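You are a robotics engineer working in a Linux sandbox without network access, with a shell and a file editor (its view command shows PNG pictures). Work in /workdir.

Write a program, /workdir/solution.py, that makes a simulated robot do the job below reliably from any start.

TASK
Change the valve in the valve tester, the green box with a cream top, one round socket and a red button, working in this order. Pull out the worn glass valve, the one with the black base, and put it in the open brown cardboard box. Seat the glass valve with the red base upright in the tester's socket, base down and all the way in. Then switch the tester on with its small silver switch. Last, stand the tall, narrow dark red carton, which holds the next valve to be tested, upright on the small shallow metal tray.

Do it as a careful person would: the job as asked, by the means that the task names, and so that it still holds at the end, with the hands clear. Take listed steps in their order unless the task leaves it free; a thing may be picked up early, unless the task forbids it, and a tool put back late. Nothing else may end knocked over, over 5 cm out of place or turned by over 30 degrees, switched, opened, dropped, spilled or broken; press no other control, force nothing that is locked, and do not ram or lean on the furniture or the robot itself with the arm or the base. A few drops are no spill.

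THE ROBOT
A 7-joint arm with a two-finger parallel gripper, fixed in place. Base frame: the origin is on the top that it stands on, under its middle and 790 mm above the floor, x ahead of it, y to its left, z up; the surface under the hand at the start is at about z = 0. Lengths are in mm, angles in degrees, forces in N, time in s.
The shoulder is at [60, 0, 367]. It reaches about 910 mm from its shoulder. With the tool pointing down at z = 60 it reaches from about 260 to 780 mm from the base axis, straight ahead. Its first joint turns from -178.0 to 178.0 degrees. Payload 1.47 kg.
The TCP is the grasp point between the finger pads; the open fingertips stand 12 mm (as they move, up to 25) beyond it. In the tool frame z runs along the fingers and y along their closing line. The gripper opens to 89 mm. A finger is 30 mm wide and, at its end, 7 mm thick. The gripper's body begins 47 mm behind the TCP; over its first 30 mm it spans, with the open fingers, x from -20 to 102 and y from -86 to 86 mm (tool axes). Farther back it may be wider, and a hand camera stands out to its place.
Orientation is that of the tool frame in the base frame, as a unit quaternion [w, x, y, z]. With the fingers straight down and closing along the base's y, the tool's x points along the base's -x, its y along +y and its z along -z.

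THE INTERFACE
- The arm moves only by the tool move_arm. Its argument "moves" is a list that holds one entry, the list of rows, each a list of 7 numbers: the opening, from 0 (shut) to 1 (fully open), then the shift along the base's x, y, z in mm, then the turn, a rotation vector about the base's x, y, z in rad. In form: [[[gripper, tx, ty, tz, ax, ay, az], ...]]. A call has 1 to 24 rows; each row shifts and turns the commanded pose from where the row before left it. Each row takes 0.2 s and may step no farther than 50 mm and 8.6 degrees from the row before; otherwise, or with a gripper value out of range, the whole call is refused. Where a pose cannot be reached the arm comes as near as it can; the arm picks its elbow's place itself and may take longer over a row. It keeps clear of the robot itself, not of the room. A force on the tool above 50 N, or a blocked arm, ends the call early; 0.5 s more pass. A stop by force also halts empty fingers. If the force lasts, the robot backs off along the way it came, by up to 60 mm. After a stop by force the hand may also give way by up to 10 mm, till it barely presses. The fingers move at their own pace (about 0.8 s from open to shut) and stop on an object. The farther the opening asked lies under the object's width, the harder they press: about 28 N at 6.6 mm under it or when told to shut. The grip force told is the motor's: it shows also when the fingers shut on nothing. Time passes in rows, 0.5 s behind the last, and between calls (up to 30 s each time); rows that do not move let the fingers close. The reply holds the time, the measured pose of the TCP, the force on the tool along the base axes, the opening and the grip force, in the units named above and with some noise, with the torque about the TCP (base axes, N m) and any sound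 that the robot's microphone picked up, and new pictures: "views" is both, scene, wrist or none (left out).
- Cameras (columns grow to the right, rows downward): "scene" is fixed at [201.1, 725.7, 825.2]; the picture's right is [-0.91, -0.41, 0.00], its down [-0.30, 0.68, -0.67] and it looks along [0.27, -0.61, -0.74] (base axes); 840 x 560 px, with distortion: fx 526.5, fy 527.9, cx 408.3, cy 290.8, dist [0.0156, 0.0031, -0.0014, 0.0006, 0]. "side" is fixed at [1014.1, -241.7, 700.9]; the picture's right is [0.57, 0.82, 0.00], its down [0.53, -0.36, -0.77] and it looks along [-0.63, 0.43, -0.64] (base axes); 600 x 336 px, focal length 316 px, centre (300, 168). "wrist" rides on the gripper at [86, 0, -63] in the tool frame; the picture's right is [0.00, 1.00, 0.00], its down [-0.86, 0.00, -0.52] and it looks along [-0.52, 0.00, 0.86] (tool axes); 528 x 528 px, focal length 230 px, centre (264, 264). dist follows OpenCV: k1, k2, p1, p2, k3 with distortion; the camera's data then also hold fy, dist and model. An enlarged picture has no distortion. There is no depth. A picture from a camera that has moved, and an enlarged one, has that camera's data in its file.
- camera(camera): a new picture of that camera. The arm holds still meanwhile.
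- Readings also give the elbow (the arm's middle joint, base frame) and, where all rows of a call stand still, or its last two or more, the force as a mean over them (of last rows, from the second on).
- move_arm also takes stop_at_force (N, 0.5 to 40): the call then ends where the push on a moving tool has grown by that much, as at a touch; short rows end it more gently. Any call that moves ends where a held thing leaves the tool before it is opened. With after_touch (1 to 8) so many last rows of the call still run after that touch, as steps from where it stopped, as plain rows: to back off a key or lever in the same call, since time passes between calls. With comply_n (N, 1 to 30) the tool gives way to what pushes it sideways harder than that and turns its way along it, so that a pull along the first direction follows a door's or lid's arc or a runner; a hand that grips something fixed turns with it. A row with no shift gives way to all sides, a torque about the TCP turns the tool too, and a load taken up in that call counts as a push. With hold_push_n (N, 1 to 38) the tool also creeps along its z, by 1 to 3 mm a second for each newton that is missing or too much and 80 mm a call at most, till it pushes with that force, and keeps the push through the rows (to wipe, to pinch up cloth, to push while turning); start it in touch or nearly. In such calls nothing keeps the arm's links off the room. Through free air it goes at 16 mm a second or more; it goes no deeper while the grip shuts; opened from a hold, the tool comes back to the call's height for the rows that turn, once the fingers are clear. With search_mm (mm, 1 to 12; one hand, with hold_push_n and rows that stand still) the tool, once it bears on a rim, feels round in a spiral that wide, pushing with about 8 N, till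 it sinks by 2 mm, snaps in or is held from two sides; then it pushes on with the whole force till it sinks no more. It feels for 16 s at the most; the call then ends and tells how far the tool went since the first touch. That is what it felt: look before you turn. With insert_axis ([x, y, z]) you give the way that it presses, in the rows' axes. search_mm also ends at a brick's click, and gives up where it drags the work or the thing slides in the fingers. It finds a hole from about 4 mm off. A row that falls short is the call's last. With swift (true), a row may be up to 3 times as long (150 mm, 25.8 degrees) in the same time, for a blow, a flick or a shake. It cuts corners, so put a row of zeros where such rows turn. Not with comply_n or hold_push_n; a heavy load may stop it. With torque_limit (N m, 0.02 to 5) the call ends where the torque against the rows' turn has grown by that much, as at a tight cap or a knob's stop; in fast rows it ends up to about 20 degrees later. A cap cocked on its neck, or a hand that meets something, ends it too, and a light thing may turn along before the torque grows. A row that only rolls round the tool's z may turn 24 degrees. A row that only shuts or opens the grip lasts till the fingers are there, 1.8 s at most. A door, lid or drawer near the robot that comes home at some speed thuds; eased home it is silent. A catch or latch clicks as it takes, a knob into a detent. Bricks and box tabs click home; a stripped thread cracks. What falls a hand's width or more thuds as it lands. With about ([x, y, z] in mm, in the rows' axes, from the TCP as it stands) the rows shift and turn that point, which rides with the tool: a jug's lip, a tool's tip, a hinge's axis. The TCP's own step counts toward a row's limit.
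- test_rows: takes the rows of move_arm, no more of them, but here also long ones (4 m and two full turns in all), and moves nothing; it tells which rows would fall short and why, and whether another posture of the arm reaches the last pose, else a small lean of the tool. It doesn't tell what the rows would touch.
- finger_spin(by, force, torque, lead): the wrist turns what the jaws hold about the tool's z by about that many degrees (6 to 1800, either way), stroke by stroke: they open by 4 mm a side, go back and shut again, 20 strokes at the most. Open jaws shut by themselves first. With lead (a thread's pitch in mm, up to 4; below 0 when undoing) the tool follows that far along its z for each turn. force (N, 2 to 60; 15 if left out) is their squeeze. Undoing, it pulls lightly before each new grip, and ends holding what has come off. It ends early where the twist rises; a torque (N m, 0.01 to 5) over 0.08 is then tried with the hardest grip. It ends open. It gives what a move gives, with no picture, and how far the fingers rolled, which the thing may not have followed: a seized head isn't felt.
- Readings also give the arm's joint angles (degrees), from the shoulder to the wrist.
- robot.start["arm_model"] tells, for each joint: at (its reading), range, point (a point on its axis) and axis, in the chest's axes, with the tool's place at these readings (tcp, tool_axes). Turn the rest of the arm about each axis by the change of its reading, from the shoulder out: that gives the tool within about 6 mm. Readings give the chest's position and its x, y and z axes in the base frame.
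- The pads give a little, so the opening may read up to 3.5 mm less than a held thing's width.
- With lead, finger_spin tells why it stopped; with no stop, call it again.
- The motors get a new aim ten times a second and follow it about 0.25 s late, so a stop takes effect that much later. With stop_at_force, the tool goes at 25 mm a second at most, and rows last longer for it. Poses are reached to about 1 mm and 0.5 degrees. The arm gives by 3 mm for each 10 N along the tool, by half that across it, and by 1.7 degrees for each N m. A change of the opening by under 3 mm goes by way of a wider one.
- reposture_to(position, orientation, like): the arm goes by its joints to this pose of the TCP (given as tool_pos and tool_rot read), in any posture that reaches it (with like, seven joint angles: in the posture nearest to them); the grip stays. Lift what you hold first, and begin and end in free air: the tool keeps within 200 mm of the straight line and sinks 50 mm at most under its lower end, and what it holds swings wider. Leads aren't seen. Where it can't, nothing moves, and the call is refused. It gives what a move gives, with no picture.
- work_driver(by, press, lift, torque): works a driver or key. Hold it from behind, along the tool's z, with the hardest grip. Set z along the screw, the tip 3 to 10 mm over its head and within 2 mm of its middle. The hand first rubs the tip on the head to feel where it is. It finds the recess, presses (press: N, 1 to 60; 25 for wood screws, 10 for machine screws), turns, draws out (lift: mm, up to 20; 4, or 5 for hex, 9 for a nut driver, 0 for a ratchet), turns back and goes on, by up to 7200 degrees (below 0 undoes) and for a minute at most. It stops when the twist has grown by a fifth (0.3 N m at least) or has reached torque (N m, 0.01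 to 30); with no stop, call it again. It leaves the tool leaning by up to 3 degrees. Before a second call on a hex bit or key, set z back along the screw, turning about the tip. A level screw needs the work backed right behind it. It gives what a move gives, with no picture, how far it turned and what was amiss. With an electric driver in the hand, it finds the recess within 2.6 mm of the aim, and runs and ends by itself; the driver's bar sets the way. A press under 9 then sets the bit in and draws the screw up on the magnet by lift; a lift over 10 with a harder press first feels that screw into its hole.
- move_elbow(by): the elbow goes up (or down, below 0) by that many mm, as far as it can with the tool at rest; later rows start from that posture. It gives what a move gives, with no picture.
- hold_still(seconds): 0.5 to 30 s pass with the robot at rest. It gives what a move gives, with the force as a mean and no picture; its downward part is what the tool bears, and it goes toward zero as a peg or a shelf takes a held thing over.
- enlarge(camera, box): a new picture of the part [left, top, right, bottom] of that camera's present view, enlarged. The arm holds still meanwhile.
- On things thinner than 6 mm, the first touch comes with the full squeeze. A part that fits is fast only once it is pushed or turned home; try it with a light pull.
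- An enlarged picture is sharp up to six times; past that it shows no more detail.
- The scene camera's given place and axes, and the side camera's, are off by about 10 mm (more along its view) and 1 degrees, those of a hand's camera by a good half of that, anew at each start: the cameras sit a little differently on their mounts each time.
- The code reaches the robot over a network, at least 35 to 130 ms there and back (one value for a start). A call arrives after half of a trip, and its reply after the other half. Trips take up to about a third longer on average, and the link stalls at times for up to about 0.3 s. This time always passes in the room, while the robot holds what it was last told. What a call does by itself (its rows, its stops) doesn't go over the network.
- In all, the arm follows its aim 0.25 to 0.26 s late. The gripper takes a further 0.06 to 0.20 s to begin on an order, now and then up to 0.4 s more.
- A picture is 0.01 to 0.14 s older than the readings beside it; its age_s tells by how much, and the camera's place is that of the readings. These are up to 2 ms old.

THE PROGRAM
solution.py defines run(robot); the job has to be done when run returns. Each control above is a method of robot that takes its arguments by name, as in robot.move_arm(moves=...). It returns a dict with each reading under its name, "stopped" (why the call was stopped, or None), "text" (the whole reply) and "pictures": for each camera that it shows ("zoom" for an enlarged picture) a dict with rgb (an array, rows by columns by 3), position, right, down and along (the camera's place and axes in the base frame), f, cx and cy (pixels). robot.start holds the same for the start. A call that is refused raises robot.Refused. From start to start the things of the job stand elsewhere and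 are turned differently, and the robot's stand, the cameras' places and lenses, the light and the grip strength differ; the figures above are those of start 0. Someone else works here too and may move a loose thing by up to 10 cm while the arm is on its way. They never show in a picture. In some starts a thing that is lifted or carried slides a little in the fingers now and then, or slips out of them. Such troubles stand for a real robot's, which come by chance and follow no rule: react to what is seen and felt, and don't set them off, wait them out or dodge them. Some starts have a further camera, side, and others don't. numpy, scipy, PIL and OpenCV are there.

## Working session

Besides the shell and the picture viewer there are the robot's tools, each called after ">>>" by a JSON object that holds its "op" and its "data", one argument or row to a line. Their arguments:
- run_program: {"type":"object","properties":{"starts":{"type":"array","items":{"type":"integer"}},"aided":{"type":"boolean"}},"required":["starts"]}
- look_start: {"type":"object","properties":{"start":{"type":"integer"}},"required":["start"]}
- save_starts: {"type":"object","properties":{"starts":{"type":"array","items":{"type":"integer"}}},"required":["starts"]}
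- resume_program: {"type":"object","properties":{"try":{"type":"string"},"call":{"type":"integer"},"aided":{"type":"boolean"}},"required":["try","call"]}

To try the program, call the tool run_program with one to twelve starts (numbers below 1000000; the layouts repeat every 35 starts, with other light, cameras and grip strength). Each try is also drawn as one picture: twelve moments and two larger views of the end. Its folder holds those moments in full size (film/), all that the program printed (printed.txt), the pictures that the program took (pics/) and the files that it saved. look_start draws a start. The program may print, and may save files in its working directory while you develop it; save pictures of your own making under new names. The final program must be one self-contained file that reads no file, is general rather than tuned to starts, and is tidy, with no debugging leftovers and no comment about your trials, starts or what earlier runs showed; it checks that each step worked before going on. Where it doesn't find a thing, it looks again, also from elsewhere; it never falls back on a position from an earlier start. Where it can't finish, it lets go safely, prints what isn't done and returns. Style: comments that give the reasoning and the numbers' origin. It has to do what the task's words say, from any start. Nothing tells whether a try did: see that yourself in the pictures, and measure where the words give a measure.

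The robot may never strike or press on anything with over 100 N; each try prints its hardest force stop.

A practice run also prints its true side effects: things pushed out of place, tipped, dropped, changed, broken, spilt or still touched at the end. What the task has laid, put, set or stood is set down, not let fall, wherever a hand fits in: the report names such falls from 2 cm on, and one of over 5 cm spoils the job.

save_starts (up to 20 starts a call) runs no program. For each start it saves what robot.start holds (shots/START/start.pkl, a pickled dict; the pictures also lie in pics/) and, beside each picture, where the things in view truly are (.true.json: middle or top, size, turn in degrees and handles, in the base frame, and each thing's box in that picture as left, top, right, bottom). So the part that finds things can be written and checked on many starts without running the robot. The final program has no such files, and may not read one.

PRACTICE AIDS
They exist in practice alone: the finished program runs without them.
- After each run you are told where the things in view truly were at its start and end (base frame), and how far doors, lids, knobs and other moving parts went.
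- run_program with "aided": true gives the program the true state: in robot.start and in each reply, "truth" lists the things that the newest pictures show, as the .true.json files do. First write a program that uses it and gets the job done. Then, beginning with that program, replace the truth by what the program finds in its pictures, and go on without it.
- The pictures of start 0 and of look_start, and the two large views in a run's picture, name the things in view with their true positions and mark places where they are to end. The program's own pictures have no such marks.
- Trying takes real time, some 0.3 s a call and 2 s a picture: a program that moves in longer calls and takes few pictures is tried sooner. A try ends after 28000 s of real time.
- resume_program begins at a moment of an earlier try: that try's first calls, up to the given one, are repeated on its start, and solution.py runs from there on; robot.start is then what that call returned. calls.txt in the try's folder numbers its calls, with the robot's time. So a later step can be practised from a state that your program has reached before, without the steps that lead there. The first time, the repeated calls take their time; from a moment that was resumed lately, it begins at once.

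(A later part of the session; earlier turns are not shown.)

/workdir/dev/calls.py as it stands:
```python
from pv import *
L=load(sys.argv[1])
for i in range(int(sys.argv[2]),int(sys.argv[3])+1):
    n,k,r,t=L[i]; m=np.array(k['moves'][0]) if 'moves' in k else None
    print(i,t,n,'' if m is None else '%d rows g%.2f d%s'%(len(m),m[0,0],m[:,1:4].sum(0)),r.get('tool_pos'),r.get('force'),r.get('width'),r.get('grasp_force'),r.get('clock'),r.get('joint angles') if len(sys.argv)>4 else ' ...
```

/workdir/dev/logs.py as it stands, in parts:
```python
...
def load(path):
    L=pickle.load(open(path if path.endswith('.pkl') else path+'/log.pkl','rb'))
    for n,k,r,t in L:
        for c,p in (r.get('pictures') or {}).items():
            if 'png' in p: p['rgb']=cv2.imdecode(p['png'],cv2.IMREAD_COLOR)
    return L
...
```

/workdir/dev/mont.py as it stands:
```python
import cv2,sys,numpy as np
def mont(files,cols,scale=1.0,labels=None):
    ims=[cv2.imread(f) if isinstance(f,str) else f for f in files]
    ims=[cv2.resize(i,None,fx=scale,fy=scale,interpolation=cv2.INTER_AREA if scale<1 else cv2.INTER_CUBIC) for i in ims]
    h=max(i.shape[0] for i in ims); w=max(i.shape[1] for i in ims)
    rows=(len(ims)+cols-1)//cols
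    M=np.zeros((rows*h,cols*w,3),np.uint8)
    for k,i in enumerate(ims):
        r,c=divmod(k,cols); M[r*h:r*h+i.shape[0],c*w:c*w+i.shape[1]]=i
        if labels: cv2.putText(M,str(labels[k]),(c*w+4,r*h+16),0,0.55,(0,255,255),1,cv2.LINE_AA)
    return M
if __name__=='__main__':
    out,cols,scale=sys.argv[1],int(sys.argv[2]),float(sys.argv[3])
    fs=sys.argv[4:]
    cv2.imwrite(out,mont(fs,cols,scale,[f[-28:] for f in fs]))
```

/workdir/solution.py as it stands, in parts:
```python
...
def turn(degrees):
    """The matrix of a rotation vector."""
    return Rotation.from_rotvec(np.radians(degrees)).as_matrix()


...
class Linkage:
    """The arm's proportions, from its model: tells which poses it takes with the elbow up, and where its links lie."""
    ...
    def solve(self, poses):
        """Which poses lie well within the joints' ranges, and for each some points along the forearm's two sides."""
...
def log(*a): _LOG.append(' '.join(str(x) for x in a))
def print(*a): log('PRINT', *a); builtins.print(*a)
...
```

```bash
cd /workdir; cat src/e_job.py; cat dev/tail.py; ls runs/016_start46 runs/016_start46/film
```

```text
# ---------------------------------------------------------------- the job

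class Job:
    HOVER = 70.0  # mm above a grip: the fingertips are then 20 mm over the thing's top
    # The sweep over the bench, as (radius, heading, height) about the arm's first axis. Its poses lie 100 mm over
    # the tallest things of a workbench and short of the lamp, and some 80 mm apart, which suits stereo.
    SWEEP = [(380, -6, 350), (380, 6, 350), (380, 18, 350), (380, 30, 350), (380, 42, 350), (380, 54, 350),
             (490, 56, 340), (610, 52, 320), (600, 40, 320), (490, 42, 340), (490, 29, 340), (490, 16, 340)]
    # Places (radius, heading) whose surroundings, 200 mm each way, together cover the bench within reach.
    SEARCH = [(620, 5), (430, 15), (620, 25), (430, 45), (740, 47)]

    def __init__(self, robot):
        self.robot = robot
        self.arm = Arm(robot)
        self.mount = Mount(self.arm)
        self.linkage = Linkage(robot.start)
        self.room = Room(self.linkage)
        self.things = self.room.things
        self.last_known = {}

    # ---- moving

    def spheres(self):
        hand = hand_spheres(self.arm.width)
        return np.concatenate([hand, self.arm.held.spheres()]) if self.arm.held else hand

    def travel(self, pose):
        self.arm.move(*self.room.route(self.arm.pose, pose, self.spheres()), step=35 if self.arm.held else 45)

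    def back_off(self):
        """Straight up, over the things of the job, and takes stock of what the fingers hold."""
        arm = self.arm
        if arm.held and arm.width < arm.held.width / 2:
            self.last_known[type(arm.held)] = arm.held.out_of(arm.place, arm.axes)
            arm.held = None
            self.robot.hold_still(seconds=2)  # for it to come to rest
        if arm.pose[2] < 185:
            arm.follow([raised(arm.pose, 185 - arm.pose[2])], step=20)
        if not arm.held and arm.opening < FULL_OPENING:
            arm.grip(FULL_OPENING)

    def vantage(self, target, offset, spin):
        """A roomy pose from which the camera, standing at this offset from over the target, has it in view; or None."""
        over = target + offset
        heading = self.linkage.heading(over) + spin
        # At a pitch of 20, what is straight under the camera shows just clear of the fingers; it is some 280 mm up.
        aimed = min(55, 20 + np.degrees(np.arctan2(-offset @ compass(heading), 280)))
        poses, costs = [], []
        for z in (175, 200, 240, 290):
            for lean in (-15, 0, 15):
                for more in (0, -20, 20):
                    pose = np.array([0, 0, z, heading + more, aimed + lean])
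                    poses.append(shifted(pose, (over - tool_axes(pose) @ self.mount.place) * [1, 1, 0]))
                    costs.append(abs(z - 200) / 25 + abs(lean) / 8 + abs(more) / 10)
        return self.room.choose(np.array(poses), np.array(costs), self.spheres())[1]

    # ---- looking

    def look(self, thing=None):
        """A picture from where the hand is, enlarged round the thing if that is small."""
        arm = self.arm
        if thing and thing.small:
            arm.rest()
            whole = View(self.mount.first_picture, arm, self.mount)
            pixels, side = whole.project(thing.at(thing.edges(whole)[0])), len(whole.rgb)
            margin = 20 * whole.focal / np.linalg.norm(thing.foot - whole.place)
            size = int(np.clip(np.ptp(pixels, axis=0).max() + 2 * margin, side / 6, side))
            left, top = np.clip((pixels.min(0) + pixels.max(0) - size) / 2, 0, side - size).astype(int).tolist()
            picture = self.robot.enlarge(camera="wrist", box=[left, top, left + size, top + size])["pictures"]["zoom"]
        else:
            picture = arm.rest(views="wrist")["pictures"]["wrist"]
        view = View(picture, arm, self.mount)
        if arm.held and type(thing) is not type(arm.held):
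            view.hidden.append(arm.held.at(arm.held.corners(5)))
        return view

    def look_at(self, target, offsets=(0 * UP,), spins=(0,)):
        """Pictures of the target from these offsets and with these turns of the hand, as far as the arm gets there."""
        views = []
        for offset in offsets:
            for spin in spins:
                pose = self.vantage(target, offset, spin)
                if pose is not None:
                    self.travel(pose)
                    views.append(self.look())
        return views

    def survey(self, attempt):
        """Maps the bench, calibrates the camera on the tester's panel and finds the things of the job."""
        poses = [np.append(self.linkage.around(*station), [station[1] + 15 * attempt, 25]) for station in self.SWEEP]
        if attempt == 0:
            self.arm.unwind(poses[0], poses[0][3])
        elif Lamp in self.things:
            self.travel(poses[0])
        views = []
        for pose in poses:
            self.arm.move(pose, step=45)
            views.append(self.look())
        # Most of the ground in view is bare bench, which is grey: its tint is the camera's colour cast.
        self.mount.bench_tint += np.nanmedian([sample(tint(view), view.project(GROUND[40:130:2, 80:190:2])) for view in views], (0, 1, 2))
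        area = GROUND[0, 0, :2], GROUND[-1, -1, :2]
        spot, _ = next(Plan(views, None, *area).best(Tester.score, Tester.yaws))
        tester = Tester([*spot[:2], 0], turn_z(spot[2])).calibrated(views)
        self.things[Lamp] = Lamp(tester.foot, tester.axes)
        self.room.set_fixtures(relief(views))
        # Only pictures with the hand turned tell a sideways error of the camera's seat from one of the panel's place.
        tester = tester.calibrated(views + self.look_at(tester.foot, spins=(70, 0, -70)))
        plan = Plan(views, relief(views), *area)
        self.room.set_fixtures(plan.heights)
        self.room.note(tester)
        for kind in (Box, Tray, Carton, RedValve, WornValve):
            self.recognise(kind, plan)
        return True

    def recognise(self, kind, plan):
        thing = kind.find(plan)
        if not thing and issubclass(kind, Valve) and Tester in self.things:
            if kind is WornValve or kind in self.last_known:
                thing = kind.find_on(self.things[Tester], plan.heights)
        if not thing and issubclass(kind, Item) and kind in self.last_known:
            thing = kind.find_fallen(plan, self.room)
        if thing and thing.upright:
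            self.room.note(thing)
        elif thing:
            self.things[kind] = thing
        return thing

    def need(self, kind):
        """The thing; if it is lost, it is looked for where it was last and then all over the bench, twice over."""
        if kind in self.things:
            return self.things[kind]
        last = self.last_known.get(kind)
        places = [self.linkage.around(*place) for place in self.SEARCH]
        if last:
            places = [last.middle] + sorted(places, key=lambda place: np.linalg.norm(place - last.middle))
        for spin in (0, 25):
            for place in places:
                # Five pictures some 80 mm apart, from the nearest stretch that the camera can stand over.
                radius, frame = np.linalg.norm((place - self.linkage.shoulder)[:2]), turn_z(self.linkage.heading(place))
                offsets = np.array([(-30, 0, 0), (-30, 80, 0), (-100, 45, 0), (-100, -45, 0), (-30, -80, 0)], float)
                offsets[:, 0] += np.clip(radius, 420, 800) - radius + spin
                views = self.look_at(place, offsets @ frame.T, [spin])
                if len(views) < 3:
                    continue
                thing = self.recognise(kind, Plan(views, relief(views), place[:2] - 200, place[:2] + 200))
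                if thing:
                    # Dark clutter can pass for the worn valve, so off the tester that needs a close look as well.
                    distinct = kind is not WornValve or thing.foot[2] >= Tester.floor
                    thing.vouched = distinct and bool(last) and np.linalg.norm(thing.middle - last.middle) < 6
                    return thing
        raise Missing(f"the {kind.name} isn't found")

    def forget(self, kind):
        """Takes a thing out of the room, keeping only where to look for it first."""
        self.last_known[kind] = self.things.pop(kind)
        return self.last_known[kind]

    def confirm(self, kind):
        """Looks whether a thing is still where it was seen; gives the small shift by which its place was off."""
        believed = self.things[kind]
        seen, share = believed.fitted([self.look(believed)])
        if share < kind.sure:
            if believed.vouched:
                return np.zeros(3)
            self.forget(kind)
            raise Trouble(f"the {kind.name} is no longer where it was")
        self.things[kind], seen.vouched = seen, believed.vouched
        if np.abs(seen.at(seen.corners()) - believed.at(seen.corners())).max() > 6:
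            raise Trouble(f"the {kind.name} has shifted")
        return seen.foot - believed.foot

    def check_grip(self):
        """Looks at the held thing, which may have slid down in the fingers or swung about the line they close on."""
        arm = self.arm
        believed = arm.held.out_of(arm.place, arm.axes)
        view = self.look(believed)
        fits = []
        for slide in (0, 8, -8, 16, -16, 24):
            for swing in (0, -10, 10):
                guess = arm.held.out_of(arm.place - slide * UP, arm.axes @ turn([0, swing, 0]))
                fits.append(guess.fitted([view], (10, 2, 10, 0, 10, 0), arm.axes))
        seen, share = max(fits, key=lambda fit: fit[1])
        # One picture tells the distance to about 2 mm, so the place known from before the grip is kept within that.
        if share > seen.sure and np.linalg.norm(seen.at(seen.corners()) - believed.at(seen.corners()), axis=1).max() > 4.5:
            arm.held = seen.into(arm.place, arm.axes)

    # ---- taking and putting

    def plan_put(self, held, place):
        """(cost, pose) of the best pose that stands a thing, held in this way, on the place."""
        up = held.axes[:, 2]
        spots = np.repeat(place.spots(), len(SPINS), 0)
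        spins = np.resize(SPINS, len(spots))
        poses = np.column_stack([spots[:, :3], self.linkage.heading(spots[:, :3]) + spins,
                                 np.degrees(np.arctan2(up[0], -up[2])) + spots[:, 3]])
        axes = tool_axes(poses)
        poses[:, :2] -= axes[:, :2] @ held.middle
        poses[:, 2] -= (axes[:, 2] @ held.at(held.corners()).T).min(1)
        costs = spots[:, 4] + np.abs(spins) / 40 + place.askew(axes @ held.axes)
        return self.room.choose(poses, costs, hand_spheres(held.width + 20), place.hover, type(held))

    def plan_take(self, thing, place):
        """(cost, pose) of the grip that is best for taking the thing and for setting it down together."""
        best = (np.inf, None)
        for poses, costs in thing.grips(self.linkage.heading(thing.foot)):
            if costs.min() < best[0]:
                cost, pose = self.room.choose(poses, costs, hand_spheres(thing.opening), self.HOVER, type(thing))
                if cost < best[0]:
                    cost += self.plan_put(thing.into(pose[:3], tool_axes(pose)), place)[0]
                if cost < best[0]:
                    best = cost, pose
        return best

    def take(self, kind, pose):
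        arm = self.arm
        # A valve in the socket is where the socket is, and the panel is much the plainer to see.
        seated, opening = self.things[Tester].holds(self.things[kind]), self.things[kind].opening
        self.travel(raised(pose, self.HOVER))
        pose = shifted(pose, self.confirm(Tester if seated else kind))
        arm.grip(opening)
        arm.move(raised(pose, self.HOVER))
        arm.trim()
        arm.move(pose, step=10, stop_at_force=4)
        if kind is not WornValve and not seated and self.things[kind].upright:
            arm.move(shifted(pose, self.confirm(kind)), step=10)
        arm.trim()
        arm.grip(0)
        arm.rest()
        thing = self.forget(kind)
        if abs(arm.width - kind.width) > 5:
            arm.grip(opening)
            raise Trouble(f"the fingers didn't get the {kind.name}")
        arm.held = thing.into(arm.place, arm.axes)
        arm.held.foot[1] -= arm.held.middle[1]  # the fingers centre it
        arm.move(raised(arm.pose, self.HOVER), step=12)

    def lower(self, pose, place):
        """Lowers the held thing till it touches; tells whether that was on the place's floor."""
        arm = self.arm
        touched = arm.follow([raised(pose, place.rim + 8)], step=10, stop_at_force=4)
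        if not touched:
            arm.trim()
            touched = arm.follow([raised(pose, -20)], step=10, stop_at_force=4)
        arm.rest()
        return touched and arm.place[2] - pose[2] < place.leeway

    def put(self, place):
        arm, kind = self.arm, type(self.arm.held)

        def hover(nudge):
            pose = self.plan_put(arm.held, place)[1]
            if pose is None:
                raise Trouble(f"the hand has no room at the {place.name}")
            pose = shifted(pose, turn_z(pose[3]) @ [*nudge, 0])
            self.travel(raised(pose, place.hover))
            return pose

        pose = hover((0, 0))
        # With the hand leaning far, the camera sees the held thing end on, and the small tray is hidden behind it.
        leaning = abs(pose[4]) > 47
        if type(place) in ((Box, Tester) if leaning else (Box, Tester, Tray)):
            self.confirm(type(place))
            place = self.things[type(place)]
        # If it meets a rim, it has either just slid or the aim is off by more than the socket's play of 2.5 mm.
        for nudge in ((0, 0), (0, 0), (3, 0), (-3, 0), (0, 3), (0, -3), (6, 0), (-6, 0)):
            if kind is not WornValve and not leaning and arm.held.out_of(arm.place, arm.axes).axes[2, 2] > 0.8:
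                self.check_grip()
            pose = hover(nudge)
            if self.lower(pose, place):
                break
            arm.move(raised(pose, place.hover), step=20)
        else:
            raise Trouble(f"the {kind.name} doesn't go down on the {place.name}")
        self.things[kind] = arm.held.out_of(pose[:3], tool_axes(pose))
        arm.held = None
        arm.grip(kind.width + 20)
        arm.move(raised(pose, place.hover), step=20)
        if type(place) is Bench:
            self.forget(kind)
        elif type(place) is not Box:
            self.confirm(kind)
        elif not (place.is_filled(self.look()) or any(map(place.is_filled, self.look_at(place.foot)))):
            self.forget(kind)
            raise Trouble(f"the {kind.name} doesn't show in the box")

    def bring(self, kind, goal):
        """One try at getting a thing to its place; tells whether it is there.

        A thing that no one grip can both take and put, as is likely if it lies, first goes to a free spot of the bench.
        """
        arm, place = self.arm, self.need(goal)
        if not arm.held:
            thing = self.need(kind)
            if place.holds(thing):
                return True
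            pose = self.plan_take(thing, place)[1]
            if pose is None:
                place = Bench(self.room, thing)
                pose = self.plan_take(thing, place)[1]
            if pose is None:
                self.forget(kind)
                raise Trouble(f"the hand has no room to take the {kind.name}")
            self.take(kind, pose)
        elif self.plan_put(arm.held, place)[1] is None:
            place = Bench(self.room, self.last_known[kind])
        self.put(place)
        return kind in self.things and self.things[goal].holds(self.things[kind])

    # ---- the switch

    def switch_on(self, attempt):
        """Tips the lever toward the back with the flat of the shut fingers; tells whether the display is lit."""
        arm, tester = self.arm, self.need(Tester)
        back, heading = tester.axes[:, 1], self.linkage.heading(tester.foot)
        # The fingertips start 32 mm in front of the pivot and 13 mm over the panel, which clears the lever's collar.
        tips = tester.at(Tester.SWITCH + [0, -32, 13])
        poses = np.array([[*tips, heading + wrap(tester.yaw + side - heading), pitch] for side in (180, 0) for pitch in (15, 5, 25)])
        poses[:, :3] -= fingertip(0) * tool_axes(poses)[..., 2]
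        costs = np.abs(poses[:, 3] - heading) / 40 + np.abs(poses[:, 4] - 15) / 5
        pose = self.room.choose(poses, costs, hand_spheres(0), self.HOVER, Tester)[1]
        if pose is None:
            raise Trouble("the hand has no room at the switch")
        self.travel(raised(pose, self.HOVER))
        pose = shifted(pose, self.confirm(Tester))
        arm.grip(0)
        arm.move(pose, step=10, stop_at_force=4)
        arm.trim()
        # The lever takes about 3 N and catches only near its end, so the last millimetres are crept till it stops.
        if not arm.follow([shifted(pose, 23 * back)], step=4, stop_at_force=12):
            arm.follow([shifted(pose, (29 + attempt) * back)], step=0.6, stop_at_force=5 + attempt)
        arm.move(pose, raised(pose, self.HOVER), step=15)
        arm.grip(FULL_OPENING)
        return any(tester.is_on(view) for view in self.look_at(tester.at(Tester.DISPLAY.mean(0))))

    # ---- the whole

    def finish(self, attempt):
        """Leaves the hand empty and clear. What it still holds is set on a free spot, or failing that where it is."""
        arm = self.arm
        if arm.held and attempt < 2:
            self.put(Bench(self.room, self.last_known[type(arm.held)]))
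        elif arm.held:
            arm.follow([raised(arm.pose, 20 - arm.pose[2])], step=10, stop_at_force=4)
            width, arm.held = arm.held.width, None
            arm.grip(width + 20)
        self.back_off()
        return True

    def persist(self, step, attempts):
        """Tries a step till it tells that it has worked."""
        for attempt in range(attempts):
            try:
                if attempt:
                    self.back_off()
                if step(attempt):
                    return True
            except Missing as missing:
                print("Giving up:", missing)
                break
            except (Trouble, self.robot.Refused) as trouble:
                print("Trying again:", trouble)
                self.room.mishaps.append(self.arm.pose)
        return False


def run(robot):
    job = Job(robot)
    steps = [("finding the valve tester", job.survey, 3),
             ("putting the worn valve in the box", lambda attempt: job.bring(WornValve, Box), 8),
             ("seating the new valve", lambda attempt: job.bring(RedValve, Tester), 8),
             ("switching the tester on", job.switch_on, 4),
             ("standing the carton on the tray", lambda attempt: job.bring(Carton, Tray), 8)]
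    while steps and job.persist(*steps[0][1:]):
        steps.pop(0)
    job.persist(job.finish, 4)
    print("Not done: " + "; ".join(step[0] for step in steps) if steps else "All steps are done.")


# ======== DEV ONLY
import pickle, time, traceback, builtins
np.set_printoptions(precision=1, suppress=True, linewidth=200)
_LOG = []
def log(*a): _LOG.append(' '.join(str(x) for x in a))
def print(*a): log('PRINT', *a); builtins.print(*a)
class Rec:
    def __init__(s, robot): s.r = robot; s.start = robot.start; s.Refused = robot.Refused; s.log = [('start', {}, robot.start, 'start')]; s.stack = ['']; s.truth = robot.start.get('truth', []); s.clock = 0
    def __getattr__(s, n):
        def f(**k):
            r = getattr(s.r, n)(**k); s.log.append((n, k, r, s.stack[-1])); s.clock = r.get('clock', s.clock)
            if r.get('pictures'): s.truth = r.get('truth', [])
            if r.get('stopped'): log('    STOP', len(s.log) - 1, r['stopped'][:90], r.get('tool_pos'), r.get('force'), r.get('width'))
            snd = [l for l in r.get('text', '').split('\n') if 'sound' in l]
            if snd: log('    SOUND', len(s.log) - 1, snd)
            return r
        return f
    def save(s):
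        for n, k, r, t in s.log:
            for c, p in (r.get('pictures') or {}).items():
                if 'rgb' in p: p['png'] = cv2.imencode('.png', p.pop('rgb'))[1]
        pickle.dump(s.log, open('log.pkl', 'wb')); open('trace.txt', 'w').write('\n'.join(_LOG) + '\n')
_TN = {'Box': 'mailing carton', 'Carton': 'boxed power valve', 'Tray': 'parts tray', 'RedValve': 'power valve', 'WornValve': 'power valve', 'Tester': 'valve tester socket'}
def _fmt(x, rb=None):
    if isinstance(x, type): return x.__name__
    if isinstance(x, Thing):
        o = '%s%s y%.0f t%.0f' % (type(x).__name__, x.foot, x.yaw, np.degrees(np.arccos(np.clip(x.axes[2, 2], -1, 1))))
        c = [t for t in (rb.truth if rb else []) if t['name'] == _TN.get(type(x).__name__)]
        if c:
            m = x.at(Tester.SOCKET) if isinstance(x, Tester) else x.middle
            t = min(c, key=lambda t: np.linalg.norm(np.array(t.get('centre', t.get('top'))) - m)); o += ' err%s tt%s' % (m - t.get('centre', t.get('top')), t.get('tilt'))
        return o
    if isinstance(x, tuple): return '(' + ', '.join(_fmt(y, rb) for y in x) + ')'
    if isinstance(x, (float, np.floating)): return '%.2f' % x
    if isinstance(x, (Plan, View, list)): return type(x).__name__
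    return str(x)
def _trace(rb, cls, name, quiet=False, after=None):
    f = getattr(cls, name)
    def g(self, *a, **k):
        tag = name + ''.join('_' + x.__name__ for x in a[:1] if isinstance(x, type)); rb.stack.append(tag); t = time.process_time(); i = len(rb.log); out = '!'
        try:
            out = f(self, *a, **k); return out
        finally:
            rb.stack.pop()
            if not quiet: log('[%d-%d t%.0f c%.1f] %s(%s) -> %s %s' % (i, len(rb.log) - 1, rb.clock, time.process_time() - t, name, ', '.join(_fmt(x) for x in a), _fmt(out, rb), after(self, *a) if after else ''))
    setattr(cls, name, g)
_run = run
def run(robot):
    rb = Rec(robot); t0 = time.time()
    for n in ('survey', 'recognise', 'confirm', 'plan_take', 'take', 'put', 'switch_on', 'back_off'): _trace(rb, Job, n)
    for n in ('look_at', 'need'): _trace(rb, Job, n, quiet=True)
    _trace(rb, Job, 'check_grip', after=lambda j: _fmt(j.arm.held.out_of(j.arm.place, j.arm.axes), rb) if j.arm.held else '')
    _trace(rb, Job, 'lower', after=lambda j, p, pl: '%s gap %.0f' % (j.arm.place - p[:3], j.room.clearance(p[None], hand_spheres(50))[0]))
    ft = Thing.fitted
    def fitted(self, views, *a, **k):
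        r = ft(self, views, *a, **k)
        if rb.stack[-1].startswith(('confirm', 'recog')) and (len(views) == 1 or r[1] > .3): log('      fit %.2f' % r[1], _fmt(r[0], rb))
        if rb.stack[-1] == 'check_grip': _G.append(r)
        if len(_G) == 18: b = max(_G, key=lambda x: x[1]); log('      grip first %.2f best %.2f' % (_G[0][1], b[1]), _fmt(b[0], rb)); _G.clear()
        return r
    _G = []; Thing.fitted = fitted
    on = Tester.is_on
    def is_on(self, view): log('      display %.2f' % np.percentile(np.nan_to_num(view.sample(ochre, self.at(self.DISPLAY))), 90)); return on(self, view)
    Tester.is_on = is_on
    if 'HOOK' in globals(): HOOK(rb)
    try: _run(rb)
    except Exception: log(traceback.format_exc()); builtins.print(traceback.format_exc()[-900:])
    finally: log('real %.0f clock %.0f' % (time.time() - t0, rb.clock)); rb.save()
runs/016_start46:
calls.txt
film
film.png
log.pkl
pics
printed.txt
solution.py
trace.txt

runs/016_start46/film:
00_0s.png
01_17s.png
02_52s.png
03_101s.png
04_127s.png
05_151s.png
06_179s.png
07_211s.png
08_252s.png
09_312s.png
10_377s.png
11_422s.png
```

View /workdir/runs/016_start46/film.png

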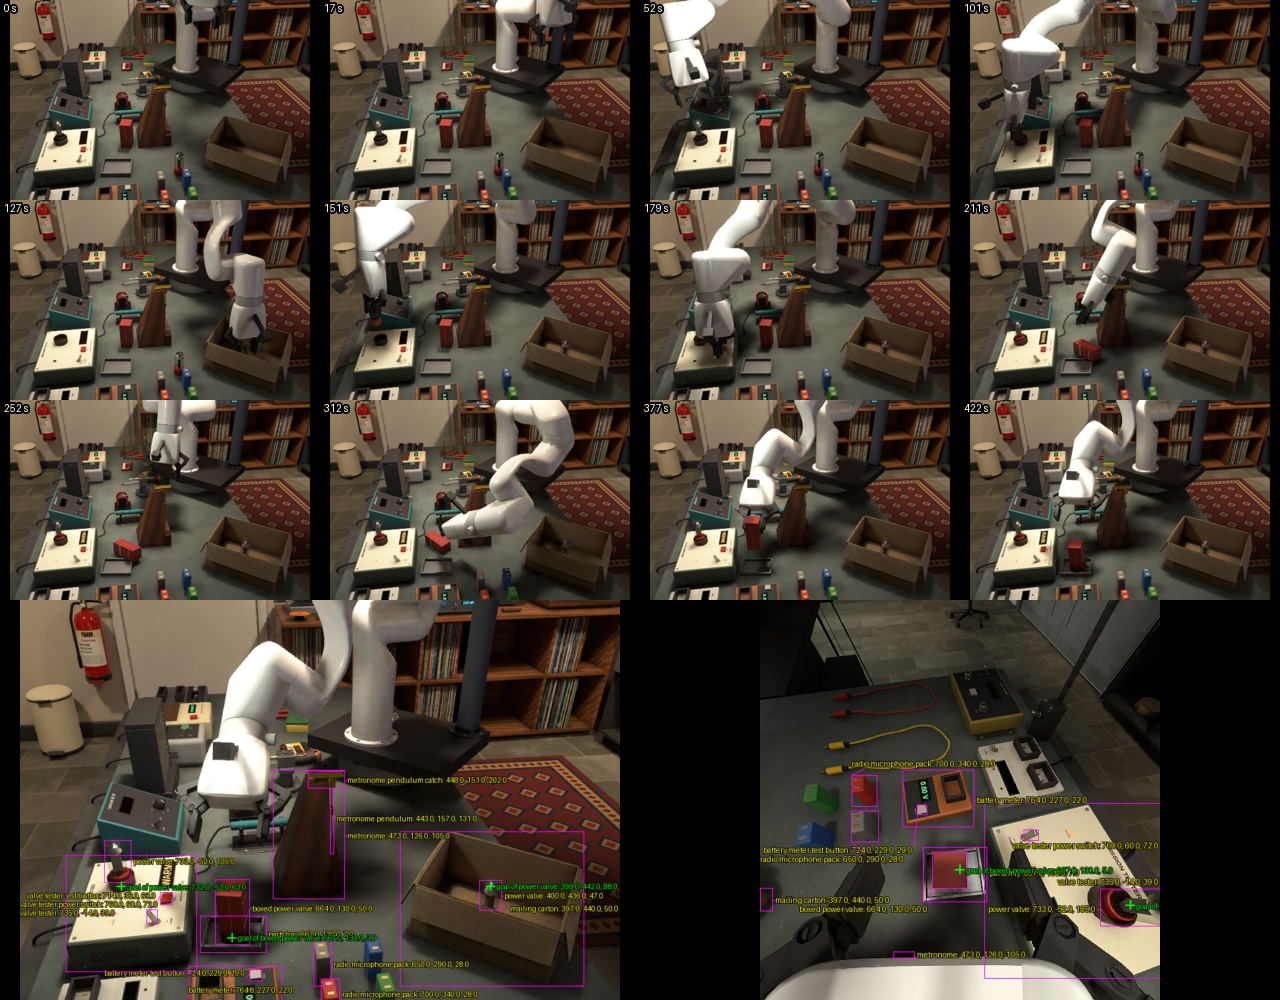

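```bash
cd /workdir; python3 dev/calls.py 016_start46 176 203; cat dev/logs.py | head -60; cat dev/hook_both.py
```

```text
import sys,pickle,cv2,numpy as np; sys.path.insert(0,'/workdir/dev')
from mont import mont
def load(path):
    L=pickle.load(open(path if path.endswith('.pkl') else path+'/log.pkl','rb'))
    for n,k,r,t in L:
        for c,p in (r.get('pictures') or {}).items():
            if 'png' in p: p['rgb']=cv2.imdecode(p['png'],cv2.IMREAD_COLOR)
    return L
if __name__=='__main__':
    L=load(sys.argv[1]); out,cols,scale=sys.argv[2],int(sys.argv[3]),float(sys.argv[4]); pat=sys.argv[5:]
    ims=[];lab=[]
    for i,(n,k,r,t) in enumerate(L):
        if pat and not any(t.startswith(p) or str(i)==p for p in pat): continue
        for c,p in (r.get('pictures') or {}).items():
            if t=='start' and not pat: continue
            ims.append(p['rgb'][...,::-1].copy()); lab.append(f'{i} {t}')
    cv2.imwrite(out,mont(ims,cols,scale,lab))
def HOOK(rb):
    so=[t for t in rb.start['truth'] if t['name']=='mailing carton']
    key=int(so[0]['centre'][0]) if so else 0
    plan={430:(WornValve,.55,20),456:(WornValve,.08,20),452:(RedValve,.0,25),390:(RedValve,.5,20),397:(Carton,.0,28),425:(Carton,.3,25),406:(Carton,.0,-28),382:(RedValve,.0,-22)}
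    which=plan.get(key); log('HOOK',key,which); put=Job.put; done=[]
    def put2(self,place):
        arm=self.arm
        if which and type(arm.held) is which[0] and not done:
            done.append(1); pose=raised(self.plan_put(arm.held,place)[1],place.hover)
            P=between([arm.pose]+self.room.route(arm.pose,pose,self.spheres()),30,7); P=list(P[:int(which[1]*len(P))])
            p=(P[-1] if P else arm.pose).copy(); p[4]+=which[2]
            arm.follow(P+[p]); arm.opening=60; h=arm.held; arm.held=None; arm.send([[0]*6]); arm.held=h; arm.grip(0)
        return put(self,place)
    Job.put=put2
    sv=Job.survey
    def survey(self,attempt):
        r=sv(self,attempt)
        if key in (627,599,600,601,602,603):
            t=self.things[Box]; self.things[Box]=Box(t.foot+[-40,-30,0],t.axes); log('HOOK moved box')
        return r
    Job.survey=surveyTraceback (most recent call last):
  File "/workdir/dev/calls.py", line 2, in <module>
    L=load(sys.argv[1])
  File "/workdir/dev/logs.py", line 4, in load
    L=pickle.load(open(path if path.endswith('.pkl') else path+'/log.pkl','rb'))
                  ~~~~^^^^^^^^^^^^^^^^^^^^^^^^^^^^^^^^^^^^^^^^^^^^^^^^^^^^^^^^^
FileNotFoundError: [Errno 2] No such file or directory: '016_start46/log.pkl'
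```

```bash
cd /workdir; python3 dev/calls.py runs/016_start46 176 203 | cut -c1-220; cat > tmp/fa.py <<'E'
import sys; sys.path.insert(0,'/workdir/dev'); sys.path.insert(0,'/workdir')
import numpy as np, pickle
import solution as S
L=pickle.load(open('/workdir/runs/016_start46/log.pkl','rb'))
st=L[0][2]; lk=S.Linkage(st)
np.set_printoptions(precision=0,suppress=True,linewidth=200)
print(lk.upper,lk.fore,np.degrees(lk.kink),lk.hand,lk.offset)
r=L[181][2]; print(r['text'][:700])
w,x,y,z=r['tool_rot']; ax=S.Rotation.from_quat([x,y,z,w]).as_matrix()
pose=np.array([*r['tool_pos'],32.1,57.])
e,links=lk.solve(pose[None]); print(e,links)
m=st['arm_model']; q=np.array(r['joint angles'])-np.array(m['at'])
R=np.eye(3); t=np.zeros(3); pts=[]
for p,a,d in zip(np.array(m['point']),np.array(m['axis']),q):
    pts.append(R@p+t+st['chest position'])
    Q=S.turn(a*d); t=t+R@(p-Q@p); R=R@Q
print(np.array(pts)); print(R@m['tcp']+t+st['chest position'])
print([t for t in st.get('truth',[]) if 'metro' in t['name']])
E
python3 tmp/fa.py
```

```text
176 take_Carton move_arm 6 rows g0.00 d[ 0.  0. 70.] [588.4, 79.0, 102.2] [-0.4, -1.0, -0.8] 38.2 22.3 369.9  
177 put move_arm 18 rows g0.00 d[65.2 44.5 60.8] [654.5, 124.0, 162.3] [0.2, -0.5, 0.7] 38.2 21.6 376.6  
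178 put move_arm 3 rows g0.00 d[0. 0. 0.] [654.5, 124.0, 162.1] [0.7, 0.0, -0.9] 38.2 21.7 377.8  
179 lower move_arm 7 rows g0.00 d[  0.   0. -70.] [654.5, 124.6, 93.2] [0.3, 0.2, -0.1] 38.2 21.7 381.2  
180 lower move_arm 2 rows g0.00 d[ 0.5 -1.2 -0.6] [655.2, 123.9, 92.0] [0.1, 0.2, -1.3] 38.2 21.8 382.2  
181 lower move_arm 4 rows g0.00 d[  0.   0. -40.] [661.0, 120.8, 85.8] [-0.5, -0.4, 0.0] 38.2 21.7 383.7  stopped in row 3: the arm was blocked (f
182 lower move_arm 2 rows g0.00 d[0. 0. 0.] [660.8, 120.7, 85.7] [-0.1, -0.2, -0.2] 38.2 21.0 384.7  
183 put move_arm 4 rows g0.00 d[-6.   2.6 76.8] [654.5, 123.6, 161.9] [-0.3, 0.0, -1.1] 38.2 21.8 386.1  
184 put move_arm 3 rows g0.00 d[0. 0. 0.] [654.6, 123.5, 161.9] [0.3, -0.8, -0.9] 38.2 21.9 387.4  
185 lower move_arm 7 rows g0.00 d[  0.   0. -70.] [654.6, 125.0, 92.7] [0.3, 0.3, -0.1] 38.2 21.3 390.8  
186 lower move_arm 2 rows g0.00 d[ 0.4 -1.6 -0.1] [656.0, 123.0, 92.8] [-0.3, 0.1, -0.5] 38.2 22.2 391.8  
187 lower move_arm 2 rows g0.00 d[-1.   0.4 -0.2] [654.7, 123.6, 91.5] [0.8, -0.8, 0.4] 38.2 21.7 392.7  
188 lower move_arm 4 rows g0.00 d[  0.   0. -40.] [660.0, 120.4, 85.7] [-0.3, -0.5, 0.4] 38.2 21.8 394.3  stopped in row 3: the arm was blocked (f
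189 lower move_arm 2 rows g0.00 d[0. 0. 0.] [660.6, 121.5, 86.1] [0.0, 0.2, -1.2] 38.2 22.0 395.2  
190 put move_arm 4 rows g0.00 d[-5.   3.  76.9] [654.9, 124.5, 163.3] [0.0, -0.8, -0.1] 38.2 21.6 396.8  
191 put move_arm 3 rows g0.00 d[2.5 1.6 0. ] [657.6, 126.8, 163.3] [-0.1, -0.7, -0.2] 38.2 21.6 398.0  
192 lower move_arm 7 rows g0.00 d[  0.   0. -70.] [658.5, 127.3, 92.8] [0.1, 0.1, -0.7] 38.2 21.9 401.4  
193 lower move_arm 2 rows g0.00 d[-1.  -2.3 -0.2] [656.8, 124.6, 92.1] [-0.1, 0.1, -1.2] 38.2 21.8 402.4  
194 lower move_arm 2 rows g0.00 d[0.7 0.4 0.5] [656.8, 124.8, 92.1] [0.5, 0.1, 0.7] 38.2 21.4 403.4  
195 lower move_arm 2 rows g0.00 d[0.7 0.2 0.5] [657.6, 125.8, 93.0] [-1.3, 0.3, -1.2] 38.2 21.4 404.3  
196 lower move_arm 4 rows g0.00 d[  0.   0. -40.] [663.2, 123.6, 87.3] [0.2, -0.6, -1.3] 38.2 21.5 405.8  stopped in row 3: the arm was blocked (f
197 lower move_arm 2 rows g0.00 d[0. 0. 0.] [663.3, 123.8, 87.5] [0.3, 0.0, -1.0] 38.2 21.5 406.8  
198 put move_arm 4 rows g0.00 d[-5.7  1.4 75.3] [656.9, 124.1, 162.1] [0.6, -0.8, -0.2] 38.2 21.7 408.2  
199 put move_arm 3 rows g0.00 d[-5.1 -3.2  0. ] [652.4, 121.2, 162.0] [-0.1, 0.2, -0.8] 38.2 21.6 409.4  
200 lower move_arm 7 rows g0.00 d[  0.   0. -70.] [652.5, 122.1, 91.9] [-0.1, -0.4, -0.1] 38.2 21.5 412.8  
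201 lower move_arm 4 rows g0.00 d[  0.   0. -40.] [652.2, 121.2, 74.4] [0.4, -0.3, 0.4] 38.2 21.7 414.6  stopped in row 3: the force on the tool 
202 lower move_arm 2 rows g0.00 d[0. 0. 0.] [651.9, 122.2, 74.3] [0.3, 0.1, -0.4] 38.2 21.7 415.6  
203 put move_arm 1 rows g0.65 d[0. 0. 0.] [651.9, 122.2, 74.2] [-0.5, 0.5, 0.4] 58.1 0.0 416.8  
297.6815412483616 351.2539110102548 12.757259384559324 246.79498 75.97050642716296
clock: 383.7
tool_pos: [661.0, 120.8, 85.8]
tool_rot: [-0.13, 0.84, 0.243, 0.467]
force: [-0.5, -0.4, 0.0]
ft_torque: [0.0, 0.01, -0.03]
width: 38.2
grasp_force: 21.7
joint angles: [47.1, 51.4, -41.7, 118.2, 146.2, 53.6, -137.0]
elbow: [256.7, 160.6, 519.6]
joints allow a turn about the tool's z of: [360.0, -90.0]
the forearm leant on something, up to 57 N
chest position: [0.0, -0.1, 367.0]
chest axes: [[1.0, 0.0, 0.0001], [0.0, 1.0, 0.0001], [-0.0001, -0.0001, 1.0]]
hardest press of base, trunk or arm so far: 56 N
stops so far: 1
stopped in row 3: the arm was blocked (forearm on something outside); the commanded pose is now the measured one
[ True] [[[470. -44. 155.]
  [462. -44. 224.]
  [453. -43. 294.]
  [445. -43. 363.]
  [427.  29. 159.]
  [419.  29. 228.]
  [411.  29. 298.]
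  [403.  29. 367.]]]
[[ 60.  -0. 367.]
 [ 60.  -0. 367.]
 [216. 168. 550.]
 [258. 162. 519.]
 [481.  70. 263.]
 [481.  70. 263.]
 [553.  54. 165.]]
[661. 121.  86.]
[{'name': 'metronome pendulum catch', 'centre': [446.0, 148.0, 202.0], 'handles': [[431.0, 163.0, 205.0]], 'moves': 'turns', 'axis': [0.71, 0.71, 0.0], 'pivot': [465.0, 129.0, 205.0], 'now': -0.0, 'shut_open': [0.0, 70.0]}, {'name': 'metronome pendulum', 'centre': [440.0, 154.0, 131.0], 'moves': 'turns', 'axis': [0.71, -0.71, 0.0], 'pivot': [440.0, 154.0, 47.0], 'now': 0.0, 'shut_open': [-28.0, 28.0]}, {'name': 'metronome', 'centre': [471.0, 123.0, 105.0], 'size': [110.0, 117.0, 209.0], 'yaw': -135.0, 'tilt': 0, 'foot_top_z': [0.0, 209.0]}, {'name': 'metronome winding key', 'centre': [424.0, 71.0, 40.0], 'handles': [[420.0, 67.0, 40.0]], 'moves': 'turns', 'axis': [0.71, 0.71, 0.0], 'pivot': [438.0, 85.0, 40.0], 'now': -0.0, 'shut_open': [0.0, 360.0]}]
```

View /workdir/runs/016_start46/film/10_377s.png

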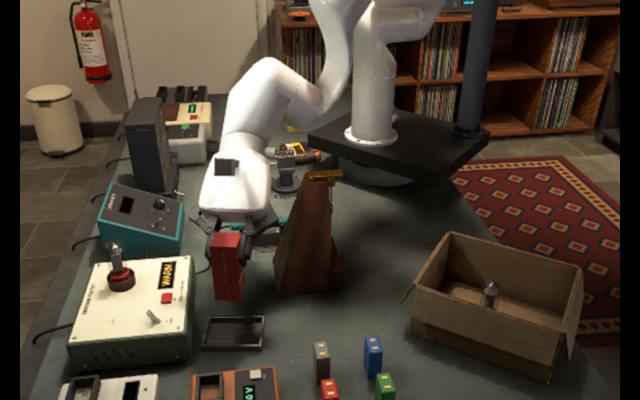

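```bash
cd /workdir; cat > tmp/q5.py <<'E'
import glob,pickle,numpy as np,re
for d in sorted(glob.glob('/workdir/runs/01[0-6]_*')):
    try: L=pickle.load(open(d+'/log.pkl','rb'))
    except Exception as e: continue
    Q=np.array([r['joint angles'] for n,k,r,t in L if 'joint angles' in r])
    i0=[i for i,(n,k,r,t) in enumerate(L) if n=='reposture_to']
    i0=i0[0] if i0 else 0
    q=Q[i0:]
    bl=[(i,r['stopped'][:70]) for i,(n,k,r,t) in enumerate(L) if r.get('stopped') and 'blocked' in r['stopped']]
    first=np.flatnonzero(np.abs(q[:,4])>100)
    print(d.split('/')[-1],'q3 %4.0f q5 %4.0f q7 %4.0f q6min %4.0f'%(np.abs(q[:,2]).max(),np.abs(q[:,4]).max(),np.abs(q[:,6]).max(),q[:,5].min()),(first[0]+i0,len(first),L[first[0]+i0][3]) if len(first) else '',bl[:2])
E
python3 tmp/q5.py
```

```text
011_start1 q3   47 q5   32 q7   85 q6min    2  []
011_start11 q3   48 q5   33 q7   84 q6min   15  []
011_start13 q3   47 q5   32 q7   86 q6min   16  []
011_start5 q3   48 q5   32 q7  110 q6min   14  []
011_start7 q3   48 q5   32 q7   87 q6min  -18  []
011_start9 q3   47 q5   33 q7   81 q6min   12  []
012_start35 q3   48 q5   39 q7  109 q6min   16  []
012_start36 q3   47 q5   32 q7   86 q6min    1  []
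012_start39 q3   47 q5   33 q7   86 q6min    8  []
012_start51 q3   47 q5   32 q7  110 q6min    8  []
012_start52 q3   46 q5   33 q7   85 q6min   14  []
012_start53 q3   48 q5   34 q7   87 q6min   13  []
012_start54 q3   48 q5   33 q7   86 q6min    5  []
012_start74 q3   47 q5   33 q7   86 q6min    9  []
012_start85 q3   71 q5   55 q7  102 q6min   12  []
012_start86 q3   72 q5   58 q7  140 q6min   13  []
013_start0 q3   47 q5   44 q7  126 q6min   10  []
013_start1 q3   48 q5   53 q7   86 q6min   -7  []
013_start11 q3  128 q5   93 q7  102 q6min   12  []
013_start13 q3   47 q5   33 q7   87 q6min    8  []
013_start17 q3   47 q5   32 q7   87 q6min   18  []
013_start18 q3   48 q5   33 q7   87 q6min   12  []
013_start5 q3   53 q5   62 q7   87 q6min   -4  []
013_start9 q3   48 q5   33 q7   80 q6min   13  []
014_start71 q3   48 q5   33 q7   84 q6min    3  []
014_start73 q3   47 q5   33 q7   83 q6min  -14  []
014_start76 q3   49 q5   32 q7   83 q6min   -9  []
014_start77 q3   47 q5   33 q7   83 q6min    1  []
014_start79 q3   47 q5   32 q7   81 q6min   -5  []
014_start82 q3   48 q5   43 q7   85 q6min   -7  []
014_start87 q3   48 q5   46 q7  152 q6min   -6  []
014_start89 q3   47 q5   39 q7   93 q6min    6  []
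015_start0 q3   62 q5   69 q7  135 q6min  -45  []
015_start1 q3   48 q5   32 q7   83 q6min  -22  []
015_start11 q3  130 q5  146 q7  148 q6min  -79 (np.int64(117), 80, 'back_off') []
015_start13 q3  149 q5   68 q7   84 q6min  -57  []
015_start19 q3   48 q5   33 q7   84 q6min  -45  []
015_start5 q3  161 q5   67 q7  124 q6min  -21  []
015_start53 q3  127 q5  171 q7  176 q6min  -22 (np.int64(113), 15, 'look_at') []
015_start9 q3  115 q5   72 q7   81 q6min  -33  []
016_start105 q3  167 q5   36 q7  126 q6min  -44  []
016_start108 q3   47 q5   33 q7   83 q6min   -8  []
016_start109 q3   47 q5   32 q7   89 q6min   -9  []
016_start115 q3   48 q5   33 q7  103 q6min   13  []
016_start44 q3   46 q5   33 q7   81 q6min  -42  []
016_start46 q3  134 q5  147 q7  138 q6min  -23 (np.int64(115), 37, 'look_at') [(181, 'stopped in row 3: the arm was blocked (forearm on something outside); '), (188, 'stopped in row 3: the arm was blocked (forearm on something outside); ')]
```

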